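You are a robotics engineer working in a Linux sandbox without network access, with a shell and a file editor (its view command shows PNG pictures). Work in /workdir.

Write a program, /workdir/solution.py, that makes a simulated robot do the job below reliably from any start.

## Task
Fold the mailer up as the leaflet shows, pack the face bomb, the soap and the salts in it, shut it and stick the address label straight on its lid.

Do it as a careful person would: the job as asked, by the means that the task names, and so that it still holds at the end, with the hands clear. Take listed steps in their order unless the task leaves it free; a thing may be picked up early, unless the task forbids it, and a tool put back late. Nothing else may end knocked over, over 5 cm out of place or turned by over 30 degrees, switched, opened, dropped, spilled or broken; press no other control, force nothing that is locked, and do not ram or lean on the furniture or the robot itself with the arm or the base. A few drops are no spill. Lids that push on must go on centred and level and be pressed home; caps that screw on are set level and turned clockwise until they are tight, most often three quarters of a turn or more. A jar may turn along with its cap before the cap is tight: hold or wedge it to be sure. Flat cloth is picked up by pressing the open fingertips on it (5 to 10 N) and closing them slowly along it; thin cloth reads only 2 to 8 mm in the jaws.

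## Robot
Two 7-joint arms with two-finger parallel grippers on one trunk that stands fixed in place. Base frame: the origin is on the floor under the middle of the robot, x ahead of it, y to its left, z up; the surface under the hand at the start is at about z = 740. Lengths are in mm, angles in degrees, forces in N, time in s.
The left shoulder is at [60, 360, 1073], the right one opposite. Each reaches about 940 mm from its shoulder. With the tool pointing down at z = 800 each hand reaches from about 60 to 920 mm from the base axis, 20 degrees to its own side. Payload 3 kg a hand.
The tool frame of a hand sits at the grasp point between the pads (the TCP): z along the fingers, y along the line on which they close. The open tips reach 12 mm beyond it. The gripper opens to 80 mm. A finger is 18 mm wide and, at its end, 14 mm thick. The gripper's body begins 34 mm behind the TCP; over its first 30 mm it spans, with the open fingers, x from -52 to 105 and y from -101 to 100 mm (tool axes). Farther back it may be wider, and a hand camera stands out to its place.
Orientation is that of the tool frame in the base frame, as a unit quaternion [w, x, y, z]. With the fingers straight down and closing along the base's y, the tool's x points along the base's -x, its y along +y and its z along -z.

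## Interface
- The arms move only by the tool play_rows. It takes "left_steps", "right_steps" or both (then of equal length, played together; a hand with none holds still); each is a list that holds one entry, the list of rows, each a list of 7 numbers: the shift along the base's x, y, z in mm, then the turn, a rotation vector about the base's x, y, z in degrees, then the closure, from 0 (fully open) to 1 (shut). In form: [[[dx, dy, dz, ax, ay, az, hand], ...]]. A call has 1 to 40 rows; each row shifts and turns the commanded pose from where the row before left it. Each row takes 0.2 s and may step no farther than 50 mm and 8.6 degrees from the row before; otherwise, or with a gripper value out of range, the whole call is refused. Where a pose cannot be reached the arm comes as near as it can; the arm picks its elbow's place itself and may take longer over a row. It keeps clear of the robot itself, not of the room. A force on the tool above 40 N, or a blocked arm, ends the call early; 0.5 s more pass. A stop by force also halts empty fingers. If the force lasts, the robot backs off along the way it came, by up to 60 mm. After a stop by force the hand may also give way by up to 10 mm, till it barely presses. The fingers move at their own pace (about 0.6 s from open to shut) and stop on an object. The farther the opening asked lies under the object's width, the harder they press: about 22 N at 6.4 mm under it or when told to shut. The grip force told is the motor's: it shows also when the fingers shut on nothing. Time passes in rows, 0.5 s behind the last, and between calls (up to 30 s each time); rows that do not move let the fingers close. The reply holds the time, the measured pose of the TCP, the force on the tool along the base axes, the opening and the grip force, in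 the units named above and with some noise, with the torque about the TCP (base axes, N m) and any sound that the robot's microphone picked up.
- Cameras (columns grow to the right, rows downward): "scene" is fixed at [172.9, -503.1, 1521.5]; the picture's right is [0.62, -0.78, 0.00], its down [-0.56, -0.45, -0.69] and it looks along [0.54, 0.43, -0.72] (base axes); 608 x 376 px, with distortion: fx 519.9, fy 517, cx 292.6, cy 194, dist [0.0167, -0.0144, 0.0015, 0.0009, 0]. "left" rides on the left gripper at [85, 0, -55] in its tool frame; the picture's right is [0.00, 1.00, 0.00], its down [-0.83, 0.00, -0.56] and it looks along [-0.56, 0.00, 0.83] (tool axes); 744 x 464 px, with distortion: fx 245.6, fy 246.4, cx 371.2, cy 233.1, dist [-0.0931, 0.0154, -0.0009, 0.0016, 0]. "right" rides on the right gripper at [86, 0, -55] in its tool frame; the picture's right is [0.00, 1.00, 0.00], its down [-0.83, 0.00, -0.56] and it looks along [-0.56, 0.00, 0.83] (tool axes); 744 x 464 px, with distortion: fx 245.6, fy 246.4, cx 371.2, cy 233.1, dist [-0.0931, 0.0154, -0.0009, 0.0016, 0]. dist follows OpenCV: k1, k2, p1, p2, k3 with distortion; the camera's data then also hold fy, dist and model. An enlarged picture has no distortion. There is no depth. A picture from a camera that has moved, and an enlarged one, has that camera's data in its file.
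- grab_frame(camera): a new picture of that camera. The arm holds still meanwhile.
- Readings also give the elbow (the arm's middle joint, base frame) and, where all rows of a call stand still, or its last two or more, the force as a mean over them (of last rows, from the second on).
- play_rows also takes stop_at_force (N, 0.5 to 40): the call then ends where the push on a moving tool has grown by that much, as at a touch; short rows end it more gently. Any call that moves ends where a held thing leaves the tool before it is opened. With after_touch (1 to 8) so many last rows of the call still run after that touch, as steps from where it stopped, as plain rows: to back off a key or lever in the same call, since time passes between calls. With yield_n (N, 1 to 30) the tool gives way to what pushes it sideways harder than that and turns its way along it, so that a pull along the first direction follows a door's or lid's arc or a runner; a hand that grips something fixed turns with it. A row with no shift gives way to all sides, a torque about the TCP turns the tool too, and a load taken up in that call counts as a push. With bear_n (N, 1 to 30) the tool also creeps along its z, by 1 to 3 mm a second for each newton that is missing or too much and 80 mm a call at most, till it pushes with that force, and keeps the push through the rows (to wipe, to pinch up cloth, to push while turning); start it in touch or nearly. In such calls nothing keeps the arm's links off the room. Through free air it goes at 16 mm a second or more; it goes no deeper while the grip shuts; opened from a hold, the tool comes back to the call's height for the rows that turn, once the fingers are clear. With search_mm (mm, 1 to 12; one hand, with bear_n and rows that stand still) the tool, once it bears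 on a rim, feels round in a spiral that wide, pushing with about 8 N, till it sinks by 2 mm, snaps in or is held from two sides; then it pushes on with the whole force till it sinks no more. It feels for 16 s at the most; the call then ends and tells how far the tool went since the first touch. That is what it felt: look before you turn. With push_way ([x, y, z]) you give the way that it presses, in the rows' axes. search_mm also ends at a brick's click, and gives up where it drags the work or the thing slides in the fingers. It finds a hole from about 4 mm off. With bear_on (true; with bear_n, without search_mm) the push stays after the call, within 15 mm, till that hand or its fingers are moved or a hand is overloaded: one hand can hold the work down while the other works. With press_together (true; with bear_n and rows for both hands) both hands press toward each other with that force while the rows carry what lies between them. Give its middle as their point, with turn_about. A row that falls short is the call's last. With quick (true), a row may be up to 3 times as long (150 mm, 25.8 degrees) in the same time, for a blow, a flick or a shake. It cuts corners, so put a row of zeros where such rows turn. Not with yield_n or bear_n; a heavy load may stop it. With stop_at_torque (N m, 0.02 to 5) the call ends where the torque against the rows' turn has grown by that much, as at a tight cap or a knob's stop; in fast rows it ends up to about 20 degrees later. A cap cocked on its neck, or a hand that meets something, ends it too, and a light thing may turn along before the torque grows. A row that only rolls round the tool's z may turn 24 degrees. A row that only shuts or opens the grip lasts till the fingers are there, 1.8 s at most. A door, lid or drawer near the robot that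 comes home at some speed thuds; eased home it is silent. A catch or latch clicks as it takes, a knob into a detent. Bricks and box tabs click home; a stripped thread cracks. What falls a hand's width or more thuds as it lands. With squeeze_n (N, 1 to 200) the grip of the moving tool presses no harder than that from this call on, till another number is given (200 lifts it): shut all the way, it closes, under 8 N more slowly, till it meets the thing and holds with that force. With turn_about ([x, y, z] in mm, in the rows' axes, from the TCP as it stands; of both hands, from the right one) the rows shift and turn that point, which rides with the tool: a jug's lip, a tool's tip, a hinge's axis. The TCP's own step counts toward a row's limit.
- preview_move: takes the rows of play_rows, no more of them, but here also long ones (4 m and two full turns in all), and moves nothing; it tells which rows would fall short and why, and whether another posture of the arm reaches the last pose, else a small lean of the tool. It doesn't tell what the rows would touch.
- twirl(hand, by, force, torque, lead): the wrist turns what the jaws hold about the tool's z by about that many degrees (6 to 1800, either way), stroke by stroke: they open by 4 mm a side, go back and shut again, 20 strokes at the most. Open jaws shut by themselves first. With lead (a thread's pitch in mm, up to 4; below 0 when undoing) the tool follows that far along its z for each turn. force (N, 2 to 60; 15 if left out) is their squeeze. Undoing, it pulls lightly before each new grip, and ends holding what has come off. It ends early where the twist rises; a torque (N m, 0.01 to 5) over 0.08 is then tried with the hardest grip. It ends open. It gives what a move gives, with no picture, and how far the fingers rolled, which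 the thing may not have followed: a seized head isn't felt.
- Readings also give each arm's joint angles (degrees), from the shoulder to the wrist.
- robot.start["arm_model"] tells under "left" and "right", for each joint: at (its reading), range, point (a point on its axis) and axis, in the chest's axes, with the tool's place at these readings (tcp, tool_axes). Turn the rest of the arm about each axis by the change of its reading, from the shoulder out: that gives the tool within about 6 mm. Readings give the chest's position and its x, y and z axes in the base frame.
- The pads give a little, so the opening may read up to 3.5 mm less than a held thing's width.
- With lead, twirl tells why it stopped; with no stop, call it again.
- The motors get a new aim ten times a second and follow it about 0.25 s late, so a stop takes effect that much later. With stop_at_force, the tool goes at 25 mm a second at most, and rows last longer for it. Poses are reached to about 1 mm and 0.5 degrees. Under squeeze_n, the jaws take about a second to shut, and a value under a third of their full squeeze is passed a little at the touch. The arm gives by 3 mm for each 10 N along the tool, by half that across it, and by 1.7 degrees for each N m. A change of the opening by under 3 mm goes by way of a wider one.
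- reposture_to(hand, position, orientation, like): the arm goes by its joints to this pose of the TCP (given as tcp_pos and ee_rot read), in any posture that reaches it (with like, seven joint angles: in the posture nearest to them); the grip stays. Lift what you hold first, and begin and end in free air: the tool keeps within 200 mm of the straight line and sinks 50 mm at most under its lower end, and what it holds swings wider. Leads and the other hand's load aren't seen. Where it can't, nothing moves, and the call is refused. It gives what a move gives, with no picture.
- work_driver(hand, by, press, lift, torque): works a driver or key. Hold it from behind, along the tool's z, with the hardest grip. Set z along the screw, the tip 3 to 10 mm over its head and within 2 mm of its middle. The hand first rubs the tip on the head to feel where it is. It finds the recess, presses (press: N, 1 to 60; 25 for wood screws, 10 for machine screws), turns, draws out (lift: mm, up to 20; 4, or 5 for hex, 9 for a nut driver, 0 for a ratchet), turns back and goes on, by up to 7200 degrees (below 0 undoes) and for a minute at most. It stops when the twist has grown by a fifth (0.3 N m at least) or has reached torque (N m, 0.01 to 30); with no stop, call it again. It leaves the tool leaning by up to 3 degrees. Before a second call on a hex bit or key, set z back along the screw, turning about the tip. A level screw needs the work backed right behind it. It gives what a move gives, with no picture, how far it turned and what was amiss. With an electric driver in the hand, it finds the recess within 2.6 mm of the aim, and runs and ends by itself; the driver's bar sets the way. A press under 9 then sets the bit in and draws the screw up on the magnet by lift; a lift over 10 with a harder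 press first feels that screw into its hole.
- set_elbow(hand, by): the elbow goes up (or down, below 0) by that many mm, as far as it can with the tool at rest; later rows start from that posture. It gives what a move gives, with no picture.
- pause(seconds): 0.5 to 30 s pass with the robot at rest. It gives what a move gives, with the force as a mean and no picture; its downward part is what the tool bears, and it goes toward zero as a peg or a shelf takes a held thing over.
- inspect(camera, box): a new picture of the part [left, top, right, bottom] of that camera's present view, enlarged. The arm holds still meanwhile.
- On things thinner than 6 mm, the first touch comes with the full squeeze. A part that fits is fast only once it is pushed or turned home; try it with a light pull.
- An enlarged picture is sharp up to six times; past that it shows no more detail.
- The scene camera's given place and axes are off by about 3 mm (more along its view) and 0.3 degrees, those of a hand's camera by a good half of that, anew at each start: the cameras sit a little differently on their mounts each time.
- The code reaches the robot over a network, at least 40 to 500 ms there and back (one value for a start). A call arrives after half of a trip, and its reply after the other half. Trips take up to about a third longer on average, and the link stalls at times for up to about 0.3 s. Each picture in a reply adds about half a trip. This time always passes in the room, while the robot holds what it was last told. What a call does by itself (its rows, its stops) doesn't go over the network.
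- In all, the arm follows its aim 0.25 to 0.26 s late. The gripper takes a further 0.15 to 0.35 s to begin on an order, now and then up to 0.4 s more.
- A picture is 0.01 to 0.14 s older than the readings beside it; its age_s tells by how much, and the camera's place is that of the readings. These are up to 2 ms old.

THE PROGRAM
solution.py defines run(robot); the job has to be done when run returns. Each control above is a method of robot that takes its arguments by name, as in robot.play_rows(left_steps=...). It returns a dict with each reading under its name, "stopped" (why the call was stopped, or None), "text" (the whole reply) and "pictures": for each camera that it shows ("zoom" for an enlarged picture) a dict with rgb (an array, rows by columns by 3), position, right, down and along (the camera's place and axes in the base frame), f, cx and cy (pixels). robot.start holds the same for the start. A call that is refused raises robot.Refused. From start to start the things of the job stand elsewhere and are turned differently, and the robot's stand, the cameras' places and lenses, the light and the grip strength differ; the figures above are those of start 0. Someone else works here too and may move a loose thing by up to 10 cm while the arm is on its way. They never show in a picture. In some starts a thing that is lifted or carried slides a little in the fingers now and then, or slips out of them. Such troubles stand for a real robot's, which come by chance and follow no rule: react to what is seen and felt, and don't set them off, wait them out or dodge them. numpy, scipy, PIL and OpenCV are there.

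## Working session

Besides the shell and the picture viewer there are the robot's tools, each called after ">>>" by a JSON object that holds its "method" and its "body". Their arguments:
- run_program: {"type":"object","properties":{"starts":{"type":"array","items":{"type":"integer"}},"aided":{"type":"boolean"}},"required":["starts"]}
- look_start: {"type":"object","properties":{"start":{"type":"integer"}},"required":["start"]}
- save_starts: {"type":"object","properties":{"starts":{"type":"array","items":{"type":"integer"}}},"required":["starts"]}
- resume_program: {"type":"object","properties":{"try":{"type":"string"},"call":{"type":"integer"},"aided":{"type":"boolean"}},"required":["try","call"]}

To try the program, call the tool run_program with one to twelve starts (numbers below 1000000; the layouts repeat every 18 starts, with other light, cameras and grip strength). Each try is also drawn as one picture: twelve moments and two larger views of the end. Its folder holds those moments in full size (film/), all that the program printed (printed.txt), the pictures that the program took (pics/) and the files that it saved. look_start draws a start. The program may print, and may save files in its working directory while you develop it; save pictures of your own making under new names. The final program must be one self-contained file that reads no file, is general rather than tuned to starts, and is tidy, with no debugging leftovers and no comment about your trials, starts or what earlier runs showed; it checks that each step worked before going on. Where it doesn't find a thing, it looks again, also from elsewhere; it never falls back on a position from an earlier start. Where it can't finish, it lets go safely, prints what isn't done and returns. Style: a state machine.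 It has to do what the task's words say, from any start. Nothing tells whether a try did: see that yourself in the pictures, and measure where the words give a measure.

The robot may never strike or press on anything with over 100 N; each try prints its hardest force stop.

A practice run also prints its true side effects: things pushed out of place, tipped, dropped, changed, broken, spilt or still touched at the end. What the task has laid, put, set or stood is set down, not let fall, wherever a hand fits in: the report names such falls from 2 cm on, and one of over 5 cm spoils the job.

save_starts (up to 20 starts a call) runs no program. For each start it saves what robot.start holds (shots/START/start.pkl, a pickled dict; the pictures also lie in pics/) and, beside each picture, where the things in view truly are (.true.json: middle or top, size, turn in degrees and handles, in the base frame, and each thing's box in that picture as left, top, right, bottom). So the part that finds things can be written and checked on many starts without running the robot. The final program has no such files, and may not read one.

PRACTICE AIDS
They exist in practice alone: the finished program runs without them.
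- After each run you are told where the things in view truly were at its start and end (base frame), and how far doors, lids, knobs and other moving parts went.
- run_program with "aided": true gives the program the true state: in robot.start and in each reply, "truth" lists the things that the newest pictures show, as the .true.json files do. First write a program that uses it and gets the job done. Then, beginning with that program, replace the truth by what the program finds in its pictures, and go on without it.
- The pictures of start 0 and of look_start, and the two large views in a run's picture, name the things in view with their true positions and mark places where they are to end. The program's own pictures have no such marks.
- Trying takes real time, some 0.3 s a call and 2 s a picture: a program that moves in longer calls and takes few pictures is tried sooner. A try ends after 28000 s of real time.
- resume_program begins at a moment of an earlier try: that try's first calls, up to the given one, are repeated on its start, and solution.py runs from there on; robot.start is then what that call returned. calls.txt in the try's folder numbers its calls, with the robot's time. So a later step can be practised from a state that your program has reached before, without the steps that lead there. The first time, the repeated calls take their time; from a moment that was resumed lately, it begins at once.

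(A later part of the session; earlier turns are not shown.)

```bash
cd /workdir; sed -n 1,330p src/s5_steps.py
```

```text
# ------------------------------------------------------------------------------ laying out the blank

def survey(job):
    """Find all things, and correct the hand cameras' mounts on the flat blank."""
    arms = job.arms
    found, views = job.scan({"blank": BLANK, "label": FEEDER, **GOODS})
    blank, job.feeder, job.goods = found.pop("blank"), found.pop("label"), found
    first, middle, last = (frame.origin[:2] for frame in job.goods.values())
    job.tray = Frame(*(first + middle + last) / 3, bearing(*(last - first)))
    x, y, _ = blank.point(*BLANK_MIDDLE)
    for head in (170, 90, 10):
        arms.move_both({hand: [ROOM(min(x, 620) + 40 * cos(head), y - 170 * SIDE[hand], 150, -SIDE[hand] * head)]
                        for hand in HANDS})
        views += map(arms.view, HANDS)
    rough = Mailer(x=blank.origin[0], y=blank.origin[1], yaw=blank.yaw)
    job.mailer = refine(views, refine(views, rough, list(rough)), list(rough), [arms.mounts[hand] for hand in HANDS])
    if min(share_found([view], job.mailer) for view in views[-8:]) < 0.6:
        raise Trouble("the blank does not look as expected")


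def drag_blank(job, route):
    """Slide the flat blank along a route, under the fingertips of both hands."""
    arms, force = job.arms, 8
    leftward = 90 - route[[0, -1], 2].mean()

    def on_blank(hand, spot):
        head, pitch, at = (leftward, 8, TOE) if hand == L else (leftward + 180, -14, HEEL)
        u, v = BLANK_MIDDLE + 98 * vec(cos(head), sin(head))
        return Frame(*spot)(u, v, CARD - depth[hand], head, pitch, at=at)

    depth = dict.fromkeys(HANDS, force / STIFFNESS[2])
    first = {hand: on_blank(hand, route[0]) for hand in HANDS}
    arms.move_both({hand: [ROOM(*first[hand].place[:2], 130, -90 * SIDE[hand]).by(-60 * SIDE[hand] * Y),
                           first[hand].up(90)] for hand in HANDS})
    if share_found([arms.view(hand) for hand in HANDS], job.mailer) < 0.5:
        raise Trouble("the blank has been moved", "survey")
    arms.move_both({hand: [first[hand].up(14), 30, first[hand].up(7), 8, first[hand]] for hand in HANDS}, rest=2)
    spots = [spot for a, b in zip(route, route[1:])
             for spot in np.linspace(a, b, int(np.abs((b - a) / (7, 7, 3)).max()) + 2)[1:]]
    for k in range(0, len(spots), 6):
        for hand in HANDS:
            depth[hand] += (force - arms.force(hand)[2]) / STIFFNESS[2] / 2
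        arms.move_both({hand: [on_blank(hand, spot) for spot in spots[k:k + 6]] for hand in HANDS})
    arms.move_both({hand: [15, arms.slack(hand).up(3), 240, arms.aim[hand].by((0, -60 * SIDE[hand], 150))]
                    for hand in HANDS})
    job.mailer.update(zip(SPOT, route[-1]))
    job.measure()


def place_blank(job):
    """Bring the flat blank to a good spot, turning it as far at a time as the arms allow."""
    for _ in range(6):
        goal = job.better_spot()
        if goal is None:
            return
        route = job.route(goal)
        drag_blank(job, route[np.abs(route[:, 2] - route[0, 2]) < 100])
    raise Trouble("the blank does not follow the hands")


# ------------------------------------------------------------------------------ folding

def require(job, name, least, most=180, back_to=None):
    if not least <= job.mailer[name] <= most:
        raise Trouble(f"the {name} stands at {job.mailer[name]:.0f} degrees", back_to)


def lift_edge(job, way, u, radius, push, pitch, bite):
    """Raise the blank's front edge (way -1) or far edge (1) by friction on the shut fingers.

    The hand rolls as it rises, so that more of the finger overlaps the edge. bite tells, by the
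    edge's height, how far to push inward. Gives the pose on the edge as a function of its angle.
    """
    arms, frame = job.arms, job.mailer.frame()

    def on_edge(angle, inward, pitch=pitch):
        v = 54 + (radius - inward) * cos(angle) + 1.5 * sin(angle)
        z = 1.5 + (radius - inward * min(1, angle / 30)) * sin(angle) - 1.5 * cos(angle)
        head, roll = way * np.interp(z, (12, 26), (-83, -90)), way * min(23, 1.72 * z)
        return frame(u, way * v, z + 0.5, head, -pitch, roll, at=(8.7, way * FINGER, 12.2))

    start, inward, outward = on_edge(0, -5), 1.5, frame.shift(0, way)
    arms.move(R, start.up(50), start.up(6), 20, start.up(3), 4, start.up(1.5), rest=2)
    lag = arms.lag(R)[2]
    arms.move(R, 4, start.up(lag), on_edge(0, inward).up(lag), rest=2)
    while (force := arms.force(R) @ outward) < push - 1.5:
        inward += (push - force) / 3
        if inward > 10:
            raise Trouble("the fingers do not meet the blank's edge")
        arms.move(R, 4, on_edge(0, inward).up(lag), rest=2)

    def arc(angle, *lean):
        pose = on_edge(angle, np.interp(radius * sin(angle), *bite), *lean)
        return pose.by(outward * (force / 3 - inward)).up(lag)

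    heights = vec(2, 4, 7, 10, 13, 16, 20, 23, 26)
    arms.move(R, 40, *map(arc, np.degrees(np.arcsin(heights / radius))), rest=2)
    if arms.force(R) @ outward < 1.5:
        raise Trouble("the blank's edge has slipped off the fingers")
    return arc


def pin_behind_front_wall(job):
    """The left hand pins the base, the right one gets ready. Gives the left hand's way out."""
    arms, frame = job.arms, job.mailer.frame()
    pin = frame(-10, 26, 3.3, 90, 26, width=70, at=TOE)
    arms.move_both({L: [frame(-100, 0, 200, 180, width=70), pin.up(100), pin.up(10)],
                    R: [frame(120, -140, 160, 80)]})
    arms.press(L, pin, 24, frame.shift(0, 4.5))
    return [pin.up(80), frame(-100, 0, 180, 170, width=70)]


def lift_front_edge(job):
    return lift_edge(job, -1, 18, 58, 7.5, 0, ((0, 20, 40), (2.5, 3, 1.5)))


def crease_front_wall(job):
    """Lift the front edge so high that the wall keeps a bend."""
    job.look("front wall")
    if job.mailer["front wall"] > 5:
        return
    if job.better_spot() is not None:
        raise Trouble("the blank is off its spot", "place blank")
    arms, frame = job.arms, job.mailer.frame()
    way_out = pin_behind_front_wall(job)
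    lift_front_edge(job)
    arms.pause(3)
    arms.move(R, 30, arms.aim[R].by(frame.shift(0, -14)), 240, frame(140, -130, 170, 60))
    arms.ease(L, *way_out)
    job.expect({"front wall": 9})
    require(job, "front wall", 5)


def fold_front_wall(job):
    """Bend the front wall over until it stays upright."""
    arms, frame = job.arms, job.mailer.frame()

    def on_wall(angle, radius, roll=0, gap=1.5):
        v, z = 54 + radius * cos(angle) + gap * sin(angle), 1.5 + radius * sin(angle) - gap * cos(angle)
        return frame(18, -v, z, 90, -np.interp(angle, (95, 145), (34, 47)), -roll, at=(8.7, -FINGER, 12.2))

    def push(*way):
        arms.move(R, *way, rest=2)
        if arms.force(R) @ outward < 1:
            raise Trouble("the front wall has slipped off the fingers")

    outward, angle, way_out = frame.shift(0, -1), job.mailer["front wall"], pin_behind_front_wall(job)
    if angle < 22:
        arc, slack = lift_front_edge(job), 0
        for stage in ((30, 6), (34, 13), (38, 20), (44, 28)):
            slack += (arms.force(R) @ outward - 7) / 3.5
            push(40, arc(*stage).by(outward * min(slack, 4)))
        arms.move(R, 30, on_wall(55, 50, 10, 2.5))
    else:
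        under = on_wall(min(angle, 70) - 12, 54, gap=4)
        arms.move(R, under.by(25 * outward).up(50), 80, under.by(12 * outward), 40, under)
    push(60, *(on_wall(angle, 49) for angle in range(65, 146, 10)), 20, on_wall(149, 50))
    arms.pause(20)
    arms.move(R, 80, *(on_wall(angle, 52) for angle in (130, 110, 90, 70)), frame(32, -110, 90, 90, -25),
              240, frame(140, -130, 170, 60))
    arms.ease(L, *way_out)
    job.expect({"front wall": 87, "left front ear": -11, "right front ear": -11})
    require(job, "front wall", 80)


def crease_back_wall(job):
    """Lift the far edge so high that the back wall keeps a bend."""
    arms, frame = job.arms, job.mailer.frame()
    pin = frame(0, -15, 3.3, pitch=6, width=70, at=TOE)
    arms.move_both({L: [pin.up(100)], R: [frame(240, 150, 170), frame(70, 240, 100, pitch=8)]})
    arms.move(L, 80, pin.up(10))
    arms.press(L, pin, 18, frame.shift(0, -3))
    arc = lift_edge(job, 1, 36, 214, 4.5, -8, ((0, 40, 80, 120, 160), (1.5, 2, 1.5, 0.7, -0.5)))
    arms.move(R, 80, *map(arc, range(10, 31, 4)), 150, *map(arc, (38, 46, 54, 62, 70, 70, 70, 60, 50, 40, 30)),
              frame(70, 265, 125, pitch=8), 240, frame(150, 200, 220))
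    arms.ease(L, 40, pin.up(40), 240, pin.up(110))
    job.expect({"back wall": 18, "rock": 0, "lid": 5, "flap": 1})
    require(job, "back wall", 9)


def fold_back_wall(job):
    """The left hand pins the left side, the right one carries the lid over and leans on it."""
    require(job, "back wall", 9, back_to="back crease")
    arms, frame = job.arms, job.mailer.frame()

    def behind(angle, radius, pitch, drop=0, u=0):
        v, z = 54 + radius * cos(angle) + 1.5 * sin(angle), 1.5 + radius * sin(angle) - 1.5 * cos(angle)
        return frame(u, v, z - drop, pitch=pitch, at=TOE)

    _, v, z = job.mailer.point("flap", 0, 268)
    pin = job.mailer.frame(L)(182, 0, 3.3, 0, 16, width=66, at=TOE)
    arms.move_both({L: [pin.up(100), pin.up(40), 40, pin.up(10)], R: [frame(200, min(v, 150) + 40, 220, -70)]})
    arms.press(L, pin, 27)
    way_out = [frame(0, 12, 76, pitch=-42), frame(10, 62, 88, pitch=-45), frame(110, 95, 90, pitch=-45),
               frame(190, 90, 115, pitch=-40)]
    if job.mailer["back wall"] < 65:
        arc = [behind(angle, 213, np.interp(angle, (30, 50), (8, 0)), np.interp(angle, (35, 60), (24, 14)), 65 - angle / 2)
               for angle in np.linspace(bearing(v - 54, z) + 8, 90, 8)]
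        beyond = frame(50, v + 19, max(z - 30, 8), pitch=8, at=TOE)
        arms.move(R, beyond.up(90), beyond, 40, beyond.by(frame.shift(0, -16)),
                  60, *arc, 120, *(behind(angle, 198, 90 - angle) for angle in (100, 110, 122)))
    else:
        arms.move(R, *way_out[:1:-1], 60, way_out[1])
    arms.move(R, 80, behind(120, 88, -38), 50, behind(130, 88, -35), behind(140, 88, -30),
              20, behind(151, 88, -28), rest=2)
    arms.pause(20)
    arms.move(R, 120, *way_out)
    arms.ease(L, pin.up(90))
    job.expect({"back wall": 87, "rock": 0, "lid": 13, "flap": 2, "left back ear": -8, "right back ear": -8})
    require(job, "back wall", 80)


# For each angle of a back ear: the hand's head, pitch, roll and opening.
BACK_EAR = {-8: (0, 31, -5, 80), 10: (-8, 31, -3, 70), 30: (-20, 31, 0, 56), 50: (-38, 30, 6, 42),
            70: (-62, 28, 12, 36), 90: (-86, 28, 9, 36), 110: (-91, 28, 4, 30), 130: (-90, 30, 3, 20),
            142: (-90, 31, 4, 20), 154: (-89, 32, 5, 20)}
FRONT_EAR = ((134, -85, 22, -90, 0, 0), (137, -56, 22, -80, 0, 4), (135, -44, 22, -75, 3, 8),
             (128, -30, 22, -70, 8, 12), (117, -20, 23, -70, 10, 14), (103, -16, 24, -75, 11, 14),
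             (88, -18, 25, -82, 10, 14), (74, -29, 26, -90, 6, 14))


def back_ear_way(mailer, hand):
    """Where one finger of the open hand hooks behind a back ear, and the way on which it takes it round."""
    frame, hinge = mailer.frame(hand), mailer.point("back wall", 0, 88)[1]

    def on_ear(angle, head, pitch, roll, width):
        u, v = 95 + 43 * cos(angle) + 1.5 * sin(angle), hinge - 43 * sin(angle) + 1.5 * cos(angle)
        return frame(u, v, np.interp(angle, (0, 50), (39, 36)), head, pitch, roll, width, (-8.7, -width / 2, 12.2))

    way = [on_ear(angle, *hold) for angle, hold in BACK_EAR.items()]
    start = way[0].by(frame.shift(2, 5 - 0.8 * min(mailer[f"{hand} back ear"], 0)))
    return [start.by(frame.shift(14, 0, 35)), start, *way]


def fold_ears(job, hand):
    """Turn both ears of one side in over the base."""
    job.pinch(OTHER[hand], "front", back_ear_way(job.mailer, hand))
    arms, frame = job.arms, job.mailer.frame(hand)
    back, front = f"{hand} back ear", f"{hand} front ear"
    if job.mailer[back] < 82:
        way = back_ear_way(job.mailer, hand)
        arms.move(hand, way[0].by(frame.shift(31, 0, 40)), 100, way[0], 60, *way[1:])
        arms.pause(8)
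        arms.move(hand, 80, *way[-2:6:-1], way[7].by(frame.shift(15, -5, 40)), 240, frame(150, -30, 100, -90, 10))
    if min(job.mailer[back], job.mailer[front]) < 82:
        way = [frame(*pose) for pose in FRONT_EAR]
        arms.move(hand, way[0].up(65), 100, way[0], 60, *way[1:], rest=20)
        arms.move(hand, 80, *way[-2:2:-1], frame(135, -25, 85), 240, frame(180, -40, 130, -70))
    job.expect({"back wall": 74, back: 88, front: 92}, "lid")
    require(job, back, 78)
    require(job, front, 78)


def side_panels(hand):
    return [f"{hand} {part}" for part in ("outer wall", "wall top", "inner wall")]


def square_back_wall(job, hand):
    """Pull the back wall upright by pressing down on its ear."""
    arms, frame = job.arms, job.mailer.frame(hand)
    arms.move(hand, frame(150, -25, 110, -90, 20), frame(97, 30, 80, -95, 30), 40, frame(97, 32, 62, -95, 30),
              15, frame(97, 26, 55, -95, 31), frame(96, 18, 49, -95, 33), frame(96, 14, 45, -95, 33))
    arms.pause(10)
    arms.move(hand, 30, frame(96, 14, 62, -95, 33), 240, frame(95, 0, 80, -95, 33), frame(150, -25, 100))
    job.expect({"back wall": 86}, "lid")


def beside_side(mailer, hand, u=230):
    return mailer.frame(hand)(u, -4, 63, 0, 21, at=HEEL)


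def raise_side(job, hand):
    """The holder tilts the mailer, the other hand goes under the side's edge and keeps it up."""
    arms, frame, holder = job.arms, job.mailer.frame(hand), OTHER[hand]
    level, panels, height = arms.aim[holder], side_panels(hand), 86

    def edge_height():
        return job.mailer.point(panels[-1], 219 * frame.side, 0)[2]

    def tilted(pose, share):
        pose = pose.turned(frame.point(-100, 0), frame.shift(0, -frame.side), 12 * share)
        return pose.up(22 * share)

    def holding(share):
        return tilted(level.turned(frame.point(0, -54), frame.axes[:, 0], 4 * share), share)

    def under_edge(share):
        u, _, z = np.abs(frame.local(tilted(frame(98.2, 0, 1.5, at=(0, 0, 0)), share).place))
        return beside_side(job.mailer, hand, u + np.sqrt(121 ** 2 - (height - z) ** 2) - 11)

    shares = np.linspace(0, np.clip(1.02 - edge_height() / height, 0, 1), 16)
    arms.move(hand, beside_side(job.mailer, hand).up(50))
    arms.move_both({holder: map(holding, shares), hand: [beside_side(job.mailer, hand)]})
    arms.move(hand, 40, under_edge(shares[-1]), rest=2)
    lowered = arms.move_both({holder: map(holding, shares[::-1]), hand: map(under_edge, shares[::-1])},
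                             rest=2, stop_at_force=16)
    if not lowered:
        raise Trouble(f"the mailer has slid in the {holder} hand")
    job.check_hold()
    job.measure(panels, dict(zip(panels, (35, 10, 10))))
    if edge_height() < 65:
        raise Trouble(f"the {hand} side has not stayed up")


def rolling_way(mailer, hand):
    """The way on which the back of a finger stands a side up and rolls it over, ending astride it."""
    frame, back = mailer.frame(hand), (0, 30 + FINGER, 12.2)

    def on_wall(angle, head, pitch, roll, at, width=0):
        u, z = 98.2 + 105 * cos(angle) + 1.5 * sin(angle), 1.5 + 105 * sin(angle) - 1.5 * cos(angle)
        return frame(u, -10, z, head, pitch, roll, width, at)

    leaning = on_wall(60, -84, 15, 26, (0, FINGER, 12.2))
    return [on_wall(46, -10, 24, 5, HEEL), on_wall(49, -35, 24, 15, (-8.7, 7, 12.2)),
            on_wall(54, -60, 18, 24, (-8.7, FINGER, 12.2)), leaning, leaning.grip(60),
            on_wall(82, -88, 15, 20, back, 60), on_wall(92, -90, 15, 16, back, 60),
            *(frame(u, -10, z, -90, 15, roll, 60, back) for u, z, roll in ((78, 102, 12), (60, 91, 6), (50, 77, 0))),
            frame(93, -5, 60, -90, 10, width=60), frame(93, -2, 45, -90, 8, width=60), frame(94.5, 4, 24, -90, 6, width=60)]


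def latch(job, hand):
    """Squeeze the rolled wall, then slide down it and press with the palm, until its tabs click."""
    arms, astride = job.arms, job.arms.aim[hand]
    arms.clicks = 0
    for squeeze in (12, 18, 8, 14):
        arms.move(hand, *map(astride.grip, (36, 18, 0)), rest=5, squeeze_n=squeeze)
        arms.move(hand, 8, arms.slack(hand).up(-12), rest=3)
        arms.move(hand, 8, arms.slack(hand).up(-26 / STIFFNESS[2]), rest=15)
        arms.move(hand, arms.aim[hand].grip(30), 12, astride.grip(30))
        if arms.clicks:
```

```bash
cd /workdir; sed -n 330,570p src/s5_steps.py
```

```text
        if arms.clicks:
            return
    raise Trouble(f"the tabs of the {hand} wall have not clicked")


def fold_side_wall(job, hand):
    """Stand the outer wall up, roll the inner wall over the ears and latch it."""
    job.pinch(OTHER[hand], "front", [beside_side(job.mailer, hand), *rolling_way(job.mailer, hand)])
    if job.mailer["back wall"] < 85:
        square_back_wall(job, hand)
    raise_side(job, hand)
    frame, way = job.mailer.frame(hand), rolling_way(job.mailer, hand)
    job.arms.move(hand, 60, *way[:-3], 40, *way[-3:])
    latch(job, hand)
    job.arms.move(hand, way[-1].grip(30), 80, frame(95, -15, 100, -90, 10, width=30), 240, frame(170, -40, 140, -70))
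    outer, top, inner = side_panels(hand)
    job.mailer.update({outer: 90, top: 88, inner: 92, f"{hand} back ear": 90, f"{hand} front ear": 90})
    job.look("back wall", outer, "lid")
    require(job, outer, 82)


# ------------------------------------------------------------------------------ packing

# How a good is gripped (its width, how high over its foot, how far off its middle), and the
# hand's place and lean when it sets the good down in the mailer.
Packing = namedtuple("Packing", "width height off u v pitch roll")
PACKING = {"face bomb": Packing(46, 4, 0, -46, 12, 8, 12), "soap": Packing(44, 6, 0, 45, 18, 12, -12),
           "salts": Packing(40, 12, 10, -1, -14, 0, 0)}
INSIDE = rectangle(-88, 88, -52, 52)


def open_lid(job):
    """Bend the lid back, so that a hand fits into the mailer."""
    job.pinch(L, "front")
    frame = job.mailer.frame()
    job.arms.move(R, frame(170, -20, 150, -80, 25), frame(70, 5, 140, -90, 30), 80, frame(70, 125, 140, -90, 30), rest=10)
    job.arms.move(R, frame(70, 10, 130, -90, 30), frame(200, -20, 160))
    job.expect({"lid": -13})
    require(job, "lid", -45, -4)


def pack(job, name):
    """Take one of the goods from wherever it lies and set it down in the mailer."""
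    job.let_go()
    job.look()
    arms, frame, looks, how = job.arms, job.mailer.frame(), GOODS[name], PACKING[name]
    arms.move(R, frame(280, -40, 200, -25, width=80))
    good = job.look_down(L, looks, job.goods[name])
    if not good:
        job.goods.update(job.scan({name: looks})[0])
        raise Trouble(f"the {name} has moved")
    job.goods[name] = good
    if outside(borders(INSIDE), frame.local(good.origin)) < 0:
        return

    def check_grip():
        if not 15 < arms.pose(L).width < how.width + 4:
            raise Trouble(f"the {name} is not in the jaws")

    head = 180 if looks.period == 1 else 160 + wrap(good.yaw - 70, 180)
    foot = 4 if outside(TRAY_BORDER, job.tray.local(good.origin)) < 0 else 0
    grasp = Frame(*good.origin[:2], head)(how.off, 0, foot + how.height, 0, how.pitch, width=how.width + 18)
    arms.move(L, grasp.up(70), 100, grasp.up(20), 40, grasp, grasp.grip(0), rest=1, squeeze_n=200)
    check_grip()
    put = frame(how.u, how.v, CARD + how.height + how.width / 2 * sin(abs(how.roll)), -90, how.pitch, how.roll)
    arms.move(L, 60, grasp.grip(0).up(20), 200, grasp.grip(0).up(80), frame(-160, -20, 90, -90, how.pitch),
              frame(how.u / 2, -10, 90, -90, how.pitch), 100, frame(0.8 * how.u, how.v, 60, -90, how.pitch, how.roll),
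              60, put.up(14))
    check_grip()
    arms.move(L, 15, put.up(-2), stop_at_force=3)
    free = arms.aim[L].grip(arms.pose(L).width + 8)
    arms.move(L, free, free, 40, free.by(frame.shift(-how.u / 10, -2, 22)),
              100, frame(0.6 * how.u, -10, 80, -90, how.pitch, width=free.width), 240, frame(-20, -20, 170, width=80))
    job.goods[name] = Frame(*frame.point(how.u, how.v + how.off)[:2], frame.yaw)
    if not pinpoint(arms.view(L), looks, job.goods[name]):
        raise Trouble(f"the {name} does not show in the mailer")


# ------------------------------------------------------------------------------ shutting

WING = ((119, 80, 120, 0, 28), (126, 55, 120, -15, 28), (125, 34, 120, -35, 28), (116, 22, 120, -50, 28),
        (105, 18, 120, -62, 28), (92, 20, 120, -72, 28), (82, 24, 120, -80, 28), (72, 33, 120, -86, 30),
        (68, 44, 120, -90, 31))


def fold_wing(job, hand):
    """Bend one of the lid's wings forward until it stays square."""
    job.pinch(OTHER[hand], "side")
    arms, frame, wing = job.arms, job.mailer.frame(hand), f"{hand} wing"
    aside, way = frame(200, 0, 150, -20, 28), [frame(*pose) for pose in WING]
    arms.move(hand, aside, frame(185, 108, 120, 0, 28), 100, frame(117, 108, 120, 0, 28), 60, *way, rest=25)
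    arms.move(hand, 100, *way[-2:2:-1], frame(150, 10, 120, -40, 28), aside)
    job.expect({"lid": -3, wing: 91})
    require(job, wing, 85)


def fold_flap(job):
    """Start the flap's crease in the jaws, then buckle it forward with the palm."""
    job.pinch(L, "side")
    arms, frame = job.arms, job.mailer.frame()

    def palm(v, z, width=80):
        return frame(20, v, z - 35, 0, 20, width=width)

    def holding(lid, flap, width=0):
        v, z = LID_HINGE + LID_LENGTH * vec(-sin(lid), cos(lid)) + (1, 0)
        return palm(v, z + 53.5, width).turned(frame.point(0, v, z), frame.shift(1, 0), lid + flap)

    arms.move(R, frame(170, 30, 260, 0, 20, width=80), holding(-5, 5, 80).up(60), 100, holding(-5, 5, 80), holding(-5, 5),
              50, holding(-20, 32), holding(-30, 55), rest=10)
    arms.move(R, 50, holding(-15, 26), holding(-15, 26, 80), 60, palm(84, 216), 20, palm(84, 208), palm(70, 198),
              40, palm(58, 180), palm(48, 164), rest=2)
    arms.move(R, 100, palm(58, 190), palm(50, 260), 240, frame(170, 30, 260, 0, 20))
    job.let_go()
    job.expect({"lid": -3, "flap": 48})
    require(job, "flap", 35)


def shut_lid(job):
    """The left hand tucks the flap in. The right one backs the box and pushes the lid with its palm."""
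    arms, frame = job.arms, job.mailer.frame()

    def heel(v, z, pitch):
        return frame(-15, v, z, -90, pitch, width=76, at=HEEL)

    def on_flap(angle, radius, pitch):
        return heel(*LID_HINGE + radius * vec(-cos(angle), sin(angle)), pitch)

    def behind(gape):
        roll, overhang, v = np.interp(gape, (0, 20, 48, 68), (0, 2, 18, 33)), 57, 56.5
        for _ in range(5):
            palm = (55.5 - v + overhang * cos(roll) - 46 * sin(roll)) * sin(gape) + 1.5
            z = LID_HINGE[1] + palm / cos(gape) - 46 * cos(roll) - overhang * sin(roll)
            v = 56.5 + np.clip(60 - z, 0, 35) * max(0, sin(19 - roll))
        firm = np.interp(gape, (42, 68), (1, 0))
        return frame(35, v - 3 * firm, z - 5 * firm, 0, 0, roll, 60, (0, 30 + FINGER, 12.2))

    _, v, z = job.mailer.point("flap", 0, 263.5)
    arms.move_both({L: [frame(-120, 0, 260, -110, 10, width=76), heel(50, 250, 5)],
                    R: [frame(200, 100, 150, 0, 10, width=60), behind(68).by(frame.shift(70, 15, 70))]})
    arms.move(L, 60, heel(v + 19, z + 3, 5), heel(v + 5, z - 8, 5), on_flap(68, 116, 12), on_flap(56, 109, 15))
    arms.move(R, behind(68).by(frame.shift(0, 15)), 30, behind(68))
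    for gape, *tuck in ((58, 46, 103, 18), (50, 36, 99, 20), (42, 27, 97, 22), (33, 18, 97, 24),
                        (25, 10, 98, 26), (18, 5, 101, 28)):
        arms.move_both({L: [on_flap(*tuck)], R: [behind(gape)]}, speed=40, spin=15)
        if arms.force(R)[2] > 24:
            raise Trouble("the lid is stuck")
    arms.move(L, 30, heel(-70, 80, 28), 100, heel(-110, 90, 20), 240, frame(-170, -90, 150, -130, width=76))
    for gape in (12, 6, 3, 0, -2):
        arms.move(R, 15, behind(gape), rest=4)
        if arms.force(R)[2] > 28:
            break
    arms.move(R, 20, behind(8), behind(8).by(frame.shift(0, 5, 30)), 100, frame(60, 80, 160, 0, width=60))
    job.mailer["flap"] = 90
    job.expect({"lid": 89})
    require(job, "lid", 78)
    press_lid(job, R, [(0, -34)], 6, width=70)
    job.expect({"lid": 91})
    require(job, "lid", 84)


def press_lid(job, hand, spots, force, width=0):
    """Press on the shut lid with the flat of the fingertips. Gives the heights at which it bore."""
    arms, frame, heights = job.arms, job.mailer.frame(hand), []
    for u, v in spots:
        pose = frame(u, v, LID_TOP, width=width)
        arms.move(hand, pose.up(22))
        arms.move(hand, 25, pose.up(2), 10, pose.up(-12), stop_at_force=force)
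        heights.append(arms.pose(hand).point(TIP)[2] - TABLE)
        arms.move(hand, *[arms.aim[hand].up(-1)] * 3, 80, pose.up(22))
    return heights


# ------------------------------------------------------------------------------ the label

# The jaws hold the label this far from its middle, leaning by this much.
LABEL_GRIP, LABEL_LEAN = 30, 42


def peel_label(job):
    """Peel the label off its feeder by the free end."""
    arms = job.arms
    label = job.look_down(R, FEEDER, job.feeder, head=-90)
    if not label or np.linalg.norm(label.origin - job.feeder.origin) > 15:
        job.feeder = job.scan({"label": FEEDER})[0]["label"]
        raise Trouble("the label's feeder has been moved")
    job.feeder = label

    def peeling(v, z, width=0, lean=LABEL_LEAN):
        return label(0, v - LABEL_GRIP, z, 0, 0, -lean, width)

    arms.move(R, peeling(-30, 150, 36, 20), peeling(-30, 85, 36), 40, peeling(0, 76, 36))
    arms.move(R, peeling(0, 76), squeeze_n=10)
    arms.move(R, 15, *(peeling(v, z) for v, z in ((1, 82), (4, 90), (8, 98), (12, 108), (16, 118), (25, 135))),
              40, peeling(30, 155))


def lay_label(job):
    """See how the label sits in the jaws, and roll it onto the lid from its far end."""
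    arms, frame = job.arms, job.mailer.frame()

    def label_plane(pose):
        return pose.point(TIP) + LABEL_GRIP * pose.axes[:, 2], pose.axes @ rot(X, 90)

    shown = frame(-35, 0, LID_TOP + 64, 90, 0, -LABEL_LEAN)
    arms.move_both({L: [frame(-160, 0, 250, 180, 20, width=80)], R: [120, shown.by(frame.shift(60, 0, 25)), shown]},
                   spin=30, rest=3)
    slip = pinpoint(arms.view(L).onto(*label_plane(arms.pose(R))), LABEL._replace(height=0), ROOM, 30)
    if not slip:
        raise Trouble("the label does not show in the jaws", "peel label")
    print("DEV slip", slip.origin[:2].round(1), slip.yaw)

    def laying(v, z):
        pose = frame(0, v, LID_TOP + z, 0, 0, -LABEL_LEAN)
        middle, axes = label_plane(pose)
        return pose.by(-axes[:, :2] @ slip.origin[:2]).turned(middle, axes[:, 2], -slip.yaw)

    arms.move(R, 100, laying(2, 70), 20, *(laying(v, z) for v, z in ((2, 55), (-7, 45), (-14, 34), (-19, 23), (-22.5, 14))),
              spin=30)
    pin = job.mailer.frame(L)(8, 30, LID_TOP + 1, 45, 28, at=TOE)
    arms.move(L, pin.by(frame.shift(-110, 40, 70)), pin.by(frame.shift(-15, 10, 20)), 60, pin.up(6), 10, pin.up(-3), rest=2)
    free = arms.aim[R].by(-6 * arms.aim[R].axes[:, 1]).grip(12)
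    arms.move(R, 30, free, rest=4)
    arms.move(R, 10, free.by(frame.shift(0, -20)), 40, free.by(frame.shift(0, -35, 30)), 240, frame(150, -100, 170, -10))
    arms.ease(L, pin.up(40), frame(-30, 0, 120))


def press_label(job):
    """Press the label down along its length, and see how it lies."""
    frame = job.mailer.frame()
    press_lid(job, L, [(0, v) for v in (34, 18, 2, -14, -30)], 5, width=8)
    job.arms.move(L, frame(0, 50, 190, width=80))
    view = job.arms.view(L)
    job.look("lid")
    label = pinpoint(view, LABEL, job.mailer.frame(), 30)
    if not label or abs(wrap(label.yaw - job.mailer["yaw"])) > 6:
        print("Not done: the label does not lie straight on the lid")
    require(job, "lid", 82)
```

```bash
cd /workdir; cat src/s2_vision.py
```

```text
# ------------------------------------------------------------------------------ seeing

class View:
    """A picture with its camera. mount corrects the camera: a shift and a turn in its own axes."""

    def __init__(self, picture, mount, hands=()):
        self.picture, self.mount = picture, mount
        self.focus = vec(picture["f"], picture.get("fy", picture["f"]))
        self.middle = vec(picture["cx"], picture["cy"])
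        self.lens = vec(*picture.get("dist", np.zeros(5)))
        rgb = cv2.GaussianBlur(np.float32(picture["rgb"]), (0, 0), 0.7)
        dull = rgb[(rgb.min(2) > 0.75 * rgb.max(2)) & (rgb.min(2) > 50)]
        cast = np.median(dull / dull.mean(1, keepdims=True), 0) if len(dull) else np.ones(3)
        self.rgb = rgb / np.float32(cast)
        red, green, blue = self.rgb.transpose(2, 0, 1)
        self.light = self.rgb.mean(2)
        self.pink = red - green + np.minimum(blue - green, 2 * (red - blue)) / 2
        self.hidden = np.zeros_like(self.light)
        for pose in hands:
            for part in hand_parts(pose):
                self.hide(part)

    def tint(self, hue, saturation):
        """From 0 to 1, how far each pixel has a colour."""
        hsv = cv2.cvtColor(self.rgb, cv2.COLOR_RGB2HSV)
        fits = (np.abs(wrap(hsv[..., 0] - hue)) < 24) & (hsv[..., 2] > 35)
        return np.clip(2.5 * hsv[..., 1] / saturation - 0.75, 0, 1) * fits

    def darker(self, share):
        """From 0 to 1, how far each pixel has less than this share of the table's light."""
        return np.clip(0.5 + 4 * (share - self.light / np.percentile(self.light, 88)), 0, 1)

    def camera(self):
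        """The camera's place, and its axes as columns."""
        axes = vec(*(self.picture[key] for key in ("right", "down", "along"))).T
        return self.picture["position"] + axes @ self.mount[:3], axes @ rot(self.mount[3:])

    def onto(self, origin, axes):
        """The view as it would be if the plane with this origin and these axes were the table."""
        view = copy(self)
        view.picture = {key: self.picture[key] @ axes for key in ("right", "down", "along")}
        view.picture["position"] = (self.picture["position"] - origin) @ axes + TABLE * Z
        return view

    def project(self, points):
        """Pixels of points; far outside the picture for those that are out of sight."""
        eye, axes = self.camera()
        local = (points - eye) @ axes
        x, y = np.moveaxis(local[..., :2] / np.maximum(local[..., 2:], 1), -1, 0)
        k1, k2, p1, p2, k3 = self.lens
        r2 = np.minimum(x * x + y * y, 6)
        radial = 1 + r2 * (k1 + r2 * (k2 + r2 * k3)) + (r2 < 6) * 2 * (p1 * y + p2 * x)
        return np.stack([x * radial + p2 * r2, y * radial + p1 * r2], -1) * self.focus + self.middle

    def hide(self, body):
        """Mark what a convex body covers as not to be trusted."""
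        eye, axes = self.camera()
        points = body[unit(body - eye) @ axes[:, 2] > 0.3]
        if len(points) and np.linalg.norm(body.mean(0) - eye) > 40:
            hull = cv2.convexHull(np.int32(self.project(points)))
            cv2.fillConvexPoly(self.hidden, hull, 1)
            cv2.polylines(self.hidden, [hull], True, 1, 7)

    @staticmethod
    def sample(image, pixels, beyond=0):
        return cv2.remap(image, np.float32(pixels), None, cv2.INTER_LINEAR, borderValue=beyond)


# How a thing looks from above at some height, within a window (half its width and length). Each
# patch is an outline and how much of the colour it has. After `period` it looks the same again.
Looks = namedtuple("Looks", "colour height window period patches")


def disc(radius):
    return [(radius * cos(a), radius * sin(a)) for a in range(0, 360, 10)]


def coloured(hue, saturation):
    return lambda view: view.tint(hue, saturation)


def slate(view):
    return np.maximum(view.tint(216, 0.15) * view.darker(0.65), view.darker(0.3))


LABEL_OUTLINE, FEEDER_OUTLINE = rectangle(-30, 30, -40, 40), rectangle(-60, 60, -17, 101)
BLANK = Looks(coloured(336, 0.23), CARD, (245, 290), 360, [(panel.outline, 1) for panel in PANELS.values()])
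FEEDER = Looks(slate, 75, (80, 120), 360, [(FEEDER_OUTLINE, 1), (LABEL_OUTLINE, 0)])
LABEL = Looks(BLANK.colour, LID_TOP, (42, 48), 180, [(rectangle(-50, 50, -50, 50), 1), (LABEL_OUTLINE, 0)])
GOODS = {"face bomb": Looks(coloured(46, 0.5), 10, (34, 34), 1, [(disc(23), 1)]),
         "soap": Looks(coloured(260, 0.27), 22, (32, 32), 1, [(disc(22), 1), (disc(16), 0.4)]),
         "salts": Looks(coloured(142, 0.25), 25, (30, 40), 180, [(rectangle(-20, 20, -30, 30), 1)])}


def locate(view, looks, near, reach, step, yaws):
    """The best match of a thing within `reach` of a place: its score, 1 at most, and its frame."""
    half = int((reach + np.hypot(*looks.window)) / step)
    ticks = np.arange(-half, half + 1) * step
    points = np.stack(np.meshgrid(ticks + near[0], ticks + near[1], TABLE + looks.height), -1)[:, :, 0]
    plan = view.sample(np.float32(looks.colour(view) * (1 - view.hidden)), view.project(points))

    corner = np.int32(vec(*looks.window) / step)
    model = np.zeros(8 * corner[::-1] + 4, np.float32)
    for outline, value in looks.patches:
        cv2.fillPoly(model, [np.int32((vec(*outline) / step + corner) * 4 + 2)], value)
    model = cv2.resize(model, None, fx=0.25, fy=0.25, interpolation=cv2.INTER_AREA)

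    def match(yaw):
        turned = cv2.warpAffine(plan, cv2.getRotationMatrix2D((half, half), float(yaw), 1), plan.shape)
        misfit, _, spot, _ = cv2.minMaxLoc(cv2.matchTemplate(turned, model, cv2.TM_SQDIFF))
        x, y, _ = Frame(*near[:2], yaw).point(*(spot + corner - half) * step)
        return 1 - misfit / (model ** 2).sum(), Frame(x, y, yaw)

    return max(map(match, yaws), key=lambda found: found[0])


def find(views, looks):
    """Roughly where a thing lies in the robot's reach, or None."""
    step, yaws = max(looks.window) ** 0.5 / 3, np.arange(0, looks.period, 6)
    score, frame = max((locate(view, looks, (620, 0), 600, step, yaws) for view in views),
                       key=lambda found: found[0])
    return frame if score > 0.25 else None


def pinpoint(view, looks, rough, turn=14):
    """Exactly where a thing lies that is seen from straight above, or None."""
    turns = np.arange(-turn, turn + 1) if looks.period > 1 else vec(0)
    score, frame = locate(view, looks, rough.origin, 20, 0.6, rough.yaw + turns)
    return frame if score > 0.25 else None


def rim_points(mailer):
    """All rim points in the room, with their outward normals and those of their panels."""
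    turns, shifts = (column[RIM_PANEL] for column in mailer.panels())
    return dot(turns, RIM_PLACE[:, None]) + shifts, dot(turns, RIM_NORMAL[:, None]), turns[:, :, 2]


def first_hit(mailer, eye, rays, margin):
    """How far each ray from the eye runs before it meets each panel; panels by rays."""
    lengths = []
    for turn, shift, border in zip(*mailer.panels(), BORDERS):
        start, way = (eye - shift) @ turn, rays @ turn
        length = -start[2] / (way[:, 2] + 1e-9)
        meets = (length > 0) & (outside(border, start + way * length[:, None]) < margin)
        lengths.append(np.where(meets, length, np.inf))
    return np.array(lengths)


Edges = namedtuple("Edges", "rim offset pixel across found")


def find_edges(view, mailer, reach):
    """Look for the rims that should show, up to `reach` pixels from where the model has them.

    A rim shows as a step in pinkness where it stands against the room. Against another panel,
    a cut edge shows as a thin line that is not pink.
    """
    eye, _ = view.camera()
    points, outward, face = rim_points(mailer)
    rays, distance = unit(points - eye), np.linalg.norm(points - eye, axis=1)
    aside = unit(np.cross(np.cross(face, outward), rays))
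    clear = [np.isinf(first_hit(mailer, eye, unit(points + way * aside - eye), 1.5).min(0)) for way in (6, -6)]
    aside[clear[1]] *= -1
    hits = first_hit(mailer, eye, rays, 2.0)
    hits[RIM_PANEL, np.arange(len(rays))] = np.inf
    facing = RIM_CUT & (dot(outward, rays) < -0.8 * np.abs(dot(face, rays)))
    step, line = clear[0] != clear[1], ~clear[0] & ~clear[1] & facing & (points[:, 2] > TABLE + 8)
    shows = (hits.min(0) > distance - 3) & (line | step)
    near_face = -np.sign(dot(face, rays))[:, None] * face
    offset = np.where(RIM_CUT[:, None], np.where(facing[:, None], -aside, near_face), aside) * step[:, None] * CARD / 2
    pixel = view.project(points + offset)
    along = unit(view.project(points + offset + np.cross(face, outward)) - pixel)
    across = along @ [[0, -1], [1, 0]]
    across *= np.sign(dot(across, view.project(points + offset + aside) - pixel))[:, None]
    rim = np.flatnonzero(shows & (view.sample(view.hidden, pixel[None], 1)[0] < 0.5))
    offset, pixel, along, across, step = (a[rim] for a in (offset, pixel, along, across, step))
    if not len(rim):
        return Edges(rim, offset, pixel, across, step)

    wide, rows = 7, np.arange(len(rim))
    shifts = np.arange(-2 * reach - wide, 2 * reach + wide + 1) / 2
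    grid = pixel[:, None] + across[:, None] * shifts[:, None]
    pink = np.mean([view.sample(view.pink, grid + k * along[:, None]) for k in (-1.5, 0, 1.5)], 0)

    def beside(k, profile=pink):
        return profile[:, wide + k:len(shifts) - wide + k]

    response = np.where(step[:, None], beside(-3) - beside(3),
                        np.minimum(beside(-wide), beside(wide)) - (beside(-1) + beside(1)) / 2)
    best = response.argmax(1)
    inner = beside(-wide)[rows, best]
    found = ((inner > 0.16 * beside(-wide, view.sample(view.light, grid))[rows, best] + 2)
             & (response[rows, best] > np.where(step, 0.4, 0.3) * inner)
             & (best > 0) & (best < 4 * reach))
    return Edges(rim, offset, pixel + across * shifts[wide + best][:, None], across, found)


def agreement(views, mailer, reach=3):
    """How much of the pictures' edges the model explains, less half of the rim points it misses."""
    edges = [find_edges(view, mailer, reach) for view in views]
    return sum(len(np.unique(e.pixel[e.found] // 3 @ (1, 1000))) - 0.5 * (~e.found).sum() for e in edges)


def share_found(views, mailer, names=NAMES):
    """The share of these panels' rims that shows where the model has it."""
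    edges = [find_edges(view, mailer, 3) for view in views]
    panels = [NAMES.index(name) for name in names]
    found = np.concatenate([e.found[np.isin(RIM_PANEL[e.rim], panels)] for e in edges])
    return found.sum() / (len(found) + 2)


def refine(views, mailer, free, mounts=(), reaches=(10, 5, 3)):
    """Fit the named values of the mailer, and the given camera mounts in place, to the views."""
    mount_spread = np.tile((2, 2, 3, 0.2, 0.2, 0.2), len(mounts))
    first = vec(*(mailer[name] for name in free))

    def misfit(values):
        for mount, new in zip(mounts, values[len(free):].reshape(-1, 6)):
            mount[:] = new
        points = rim_points(mailer.changed(zip(free, values)))[0]
        gaps = [dot(view.project(points[e.rim] + e.offset) - e.pixel, e.across)[e.found]
                for view, e in zip(views, edges)]
        return np.concatenate(gaps + [(values[:len(free)] - first) / 10, values[len(free):] / mount_spread])

    values = np.concatenate([first, *mounts])
    for reach in reaches:
        edges = [find_edges(view, mailer, reach) for view in views]
        values = least_squares(misfit, values, loss="cauchy", f_scale=reach / 4, max_nfev=12).x
        misfit(values)
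        mailer = mailer.changed(zip(free, values))
    return mailer


def shadow(view, mailer):
    """The mailer's looks from one camera: its panels as they cover the table."""
    eye, frame, patches = view.camera()[0], mailer.frame(), []
    for turn, shift, panel in zip(*mailer.panels(), PANELS.values()):
        rays = vec(*panel.outline) @ turn[:, :2].T + shift - eye
        points = eye + rays * (TABLE + 30 - eye[2]) / np.minimum(rays[:, 2:], -20)
        patches.append((frame.local(points)[:, :2], 1))
    return BLANK._replace(height=30, patches=patches)


def recognise(views, guesses, names):
    """The mailer as the views show it, with the named creases looked for at any angle.

    The first of the guesses is the most likely one.
    """
    def merit(mailer, reach=3):
        doubt = sum(min(abs(mailer[name] - guesses[0][name]) / 4, 6) for name in names)
        under_table = max(TABLE - 3 - rim_points(mailer)[0][:, 2].min(), 0)
        return agreement(views, mailer, reach) - doubt - 5 * under_table

    def search(guess):
        guess = refine(views, guess, SPOT)
        for span in (120, 12):
            for name in names:
                angles = np.clip(guess[name] + np.arange(-span, span + 1, 3), -48, 93 if name == "lid" else 123)
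                guess = max((guess.changed({name: angle}) for angle in np.unique(angles)), key=partial(merit, reach=4))
            guess = refine(views, guess, [*SPOT, *names], reaches=(7, 3))
        return guess

    found = [max(map(search, guesses), key=merit)]
    if share_found(views, found[0]) < 0.6:
        for view in views:
            guess = guesses[0]
            _, frame = locate(view, shadow(view, guess), guess.spot(), 130, 4, guess["yaw"] + np.arange(-42, 43, 3))
            found.append(search(guess.changed(zip(SPOT, (*frame.origin[:2], frame.yaw)))))
    return max(found, key=merit)
```

```bash
cd /workdir; cat ed.py; cat log; cat lg; cat src/x.py; cat src/t10.py; ls runs | tail -20; nproc
```

```text
import glob
def sub(old,new,count=1):
    hits=[f for f in glob.glob('/workdir/src/s[0-9]*.py') if old in open(f).read()]
    assert len(hits)==1 and (count==0 or open(hits[0]).read().count(old)==count),(old[:70],hits)
    s=open(hits[0]).read().replace(old,new); open(hits[0],'w').write(s)
def between(a,b,new):
    """replace from the start of a up to the start of b (or the file's end)"""
    hits=[f for f in glob.glob('/workdir/src/s[0-9]*.py') if a in open(f).read()]; assert len(hits)==1,(a,hits)
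    s=open(hits[0]).read(); assert s.count(a)==1,a; i=s.index(a); j=s.index(b,i+1) if b else len(s); open(hits[0],'w').write(s[:i]+new+s[j:])
#!/usr/bin/env python3
"""log RUN[_START] [from [to]] : calls of a run.  log RUN s : summaries of all its starts"""
import sys; sys.path.insert(0,'/workdir/src')
from tv import *
SH={'rock':'rock','front wall':'F','back wall':'B','lid':'lid','flap':'flap'}
for k in HANDS:
    for a,b in(('front ear','fe'),('back ear','be'),('wing','wg'),('outer wall','o'),('wall top','t'),('inner wall','i')): SH[k+' '+a]=b+k[0].upper()
f=lambda a,d=0:'('+','.join('%.*f'%(d,x+0) for x in a)+')'
def show(log,a,b,brief):
    m=None; fresh={}; seen={}; fr=ROOM; prev={}; line=''; clock=0
    for e in log:
        on=a<=e['n']<=b; clock=e.get('clock',clock)
        if 'say' in e:
            if brief and e['say'][:2]=='==': print('|%s@%d'%(e['say'][3:],e['n']),end=' ')
            elif on: print('!%d'%e['n'],re.sub(r' \(the readings.*','',e['say']),end=' ' if brief else '\n')
            continue
        if 'measure' in e:
            if on and 'after' in e and m:
                k=Mailer(e['after']); d=vec(k['x']-m['x'],k['y']-m['y'],wrap(k['yaw']-m['yaw'])); aided='truth' in log[0]
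                if brief: print(' '.join('%s=%.0f'%(SH[n],k[n])+('(true %.0f)'%m[n] if aided and abs(k[n]-m[n])>4 and e['n']-fresh.get(n,0)<3 else '?' if aided and e['n']-fresh.get(n,0)>=3 else '') for n in e['names']),f(d) if aided and np.abs(d).max()>2 else '',end=';')
                else: print('   seen',f([k['x'],k['y'],k['yaw']]),f(d,1),' '.join('%s=%.0f'%(SH[n],k[n]) for n in e['names']))
            continue
        if e.get('mailer'): fr=Mailer(e['mailer']).frame(); m=m or Mailer(e['mailer'])
        o=''
        for t in e.get('truth') or []: fresh[t['name'][7:].replace('tuck ','').replace('lid wing','wing')]=e['n']
        if m and e.get('truth') and (not brief or e['call']=='grab_frame' or 'park' in dict(e['where'])):
            m=true_mailer(e['truth'],m); d=vec(*fr.local(m.frame().origin)[:2],wrap(m['yaw']-fr.yaw))
            o=('M'+f(d)+' ' if np.abs(d).max()>1.5 else '')+' '.join('%s=%.0f'%(SH[n],m[n]) for n in SH if abs(m[n]-seen.get(n,0))>2.5 and not seen.update({n:m[n]}))
        hs=''
        if 'left_tcp_pos' in e:
            for h in HANDS:
                p=fr.local(pose_of(e,h).point(TIP)); F=vec(*e.get(h+'_mean force',e[h+'_force']))@fr.axes; x=vec(*p,*F,e[h+'_width'])
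                if np.abs(x-prev.get(h,0)).max()>2.5: hs+=h[0].upper()+f(p[:2])[:-1]+(',%.1f)' if p[2]<5 else ',%.0f)')%p[2]+(f(F) if np.abs(F).max()>1.8 else '')+('w%.0f'%x[6] if x[6]>.8 else '')+' '; prev[h]=x
        extra=' '.join(l[:130] for l in e['text'].split('\n') if l.startswith(('heard','stopped')) and 'as was asked' not in l or 'of reach' in l or 'fall short' in l)
        extra=re.sub(r' \(the readings are from after the stop\)|; the comm.*|the force on the tool passed its ','',extra)
        extra=re.sub(r'stopped in row . .*the held thing left the tool','',extra)
        extra=re.sub(r'stopped in row (\d+) \((.)\w+ hand\): limit at 40 N',r'JOLT \2 r\1',extra).replace('hand out of reach, approached as far as the arm can','').replace('heard: ','')
        if brief:
            if extra: print('[%d %s]'%(e['n'],extra),end=' ')
        elif on and (hs or o or extra): print(e['n'],'%s:%d'%[w for w in e['where'] if w[0] not in('move','move_both','view','<listcomp>','pause')][-1],hs+o,extra)
    print('t=%.0f cpu=%.0f'%(clock,[e['cpu'] for e in log if 'cpu' in e][-1]-log[0]['cpu']))
if sys.argv[2:]==['s']:
    for d in sorted(glob.glob('/workdir/runs/%03d_*/S.pkl'%int(sys.argv[1]))): print('>>',d.split('/')[-2]); show(pickle.load(open(d,'rb'))['log'],0,1e9,True)
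else: show(load(sys.argv[1]),*[*map(int,sys.argv[2:]),*[0,1e9][len(sys.argv)-2:]],False)
#!/bin/bash
/workdir/log "$@" | grep -v -e look: -e park: -e '^t=' | sed -E 's/^([0-9]+) [a-z_]*_?([a-z]{4}):[0-9]+/\1 \2/; s/ +$//' | cut -c1-140
def trial(job):
    arms, frame = job.arms, job.mailer.frame()
    pin = frame(0, -15, 3.3, pitch=6, width=70, at=TOE)
    arms.move_both({L: [pin.up(100)], R: [frame(240, 150, 170), frame(70, 240, 100, pitch=8)]})
    arms.move(L, 80, pin.up(10))
    arms.press(L, pin, 18, frame.shift(0, -3))
    arc = lift_edge(job, 1, 36, 214, 4.5, -8, ((0, 40, 80, 120, 160), (1.5, 2, 1.5, 0.7, -0.5)))
    for a in (10,14,18,22,26,30,38,46):
        arms.move(R,80,arc(a),rest=2); arms.view(R); arms.view(L)
from tv import *
import sys
log=load(sys.argv[1]); m=None
for e in log:
    if e.get('truth') and e.get('mailer'): m=true_mailer(e['truth'],m or Mailer(e['mailer']))
    if 'left_tcp_pos' in e: last=e
    if m and e.get('call')=='grab_frame' and 'left' in e['pictures']:
        f=m.frame(); p=pose_of(last,R)
        print(e['n'],'B %.0f lid %.0f flap %.0f'%(m['back wall'],m['lid'],m['flap']),'edge',m.point('flap',0,268)[1:],'hi',f.local(p.point((8.7,14,12.2))),'lo',f.local(p.point((8.7,-14,12.2))),vec(*last['right_mean force'])@f.axes)
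066_start12
066_start14
066_start17
067_start12
067_start17
068_start12
069_start100
069_start101
069_start102
069_start103
070_start100
070_start102
070_start103
070_start109
071_start100
071_start102
071_start103
071_start109
072_start102
073_start103
2
```

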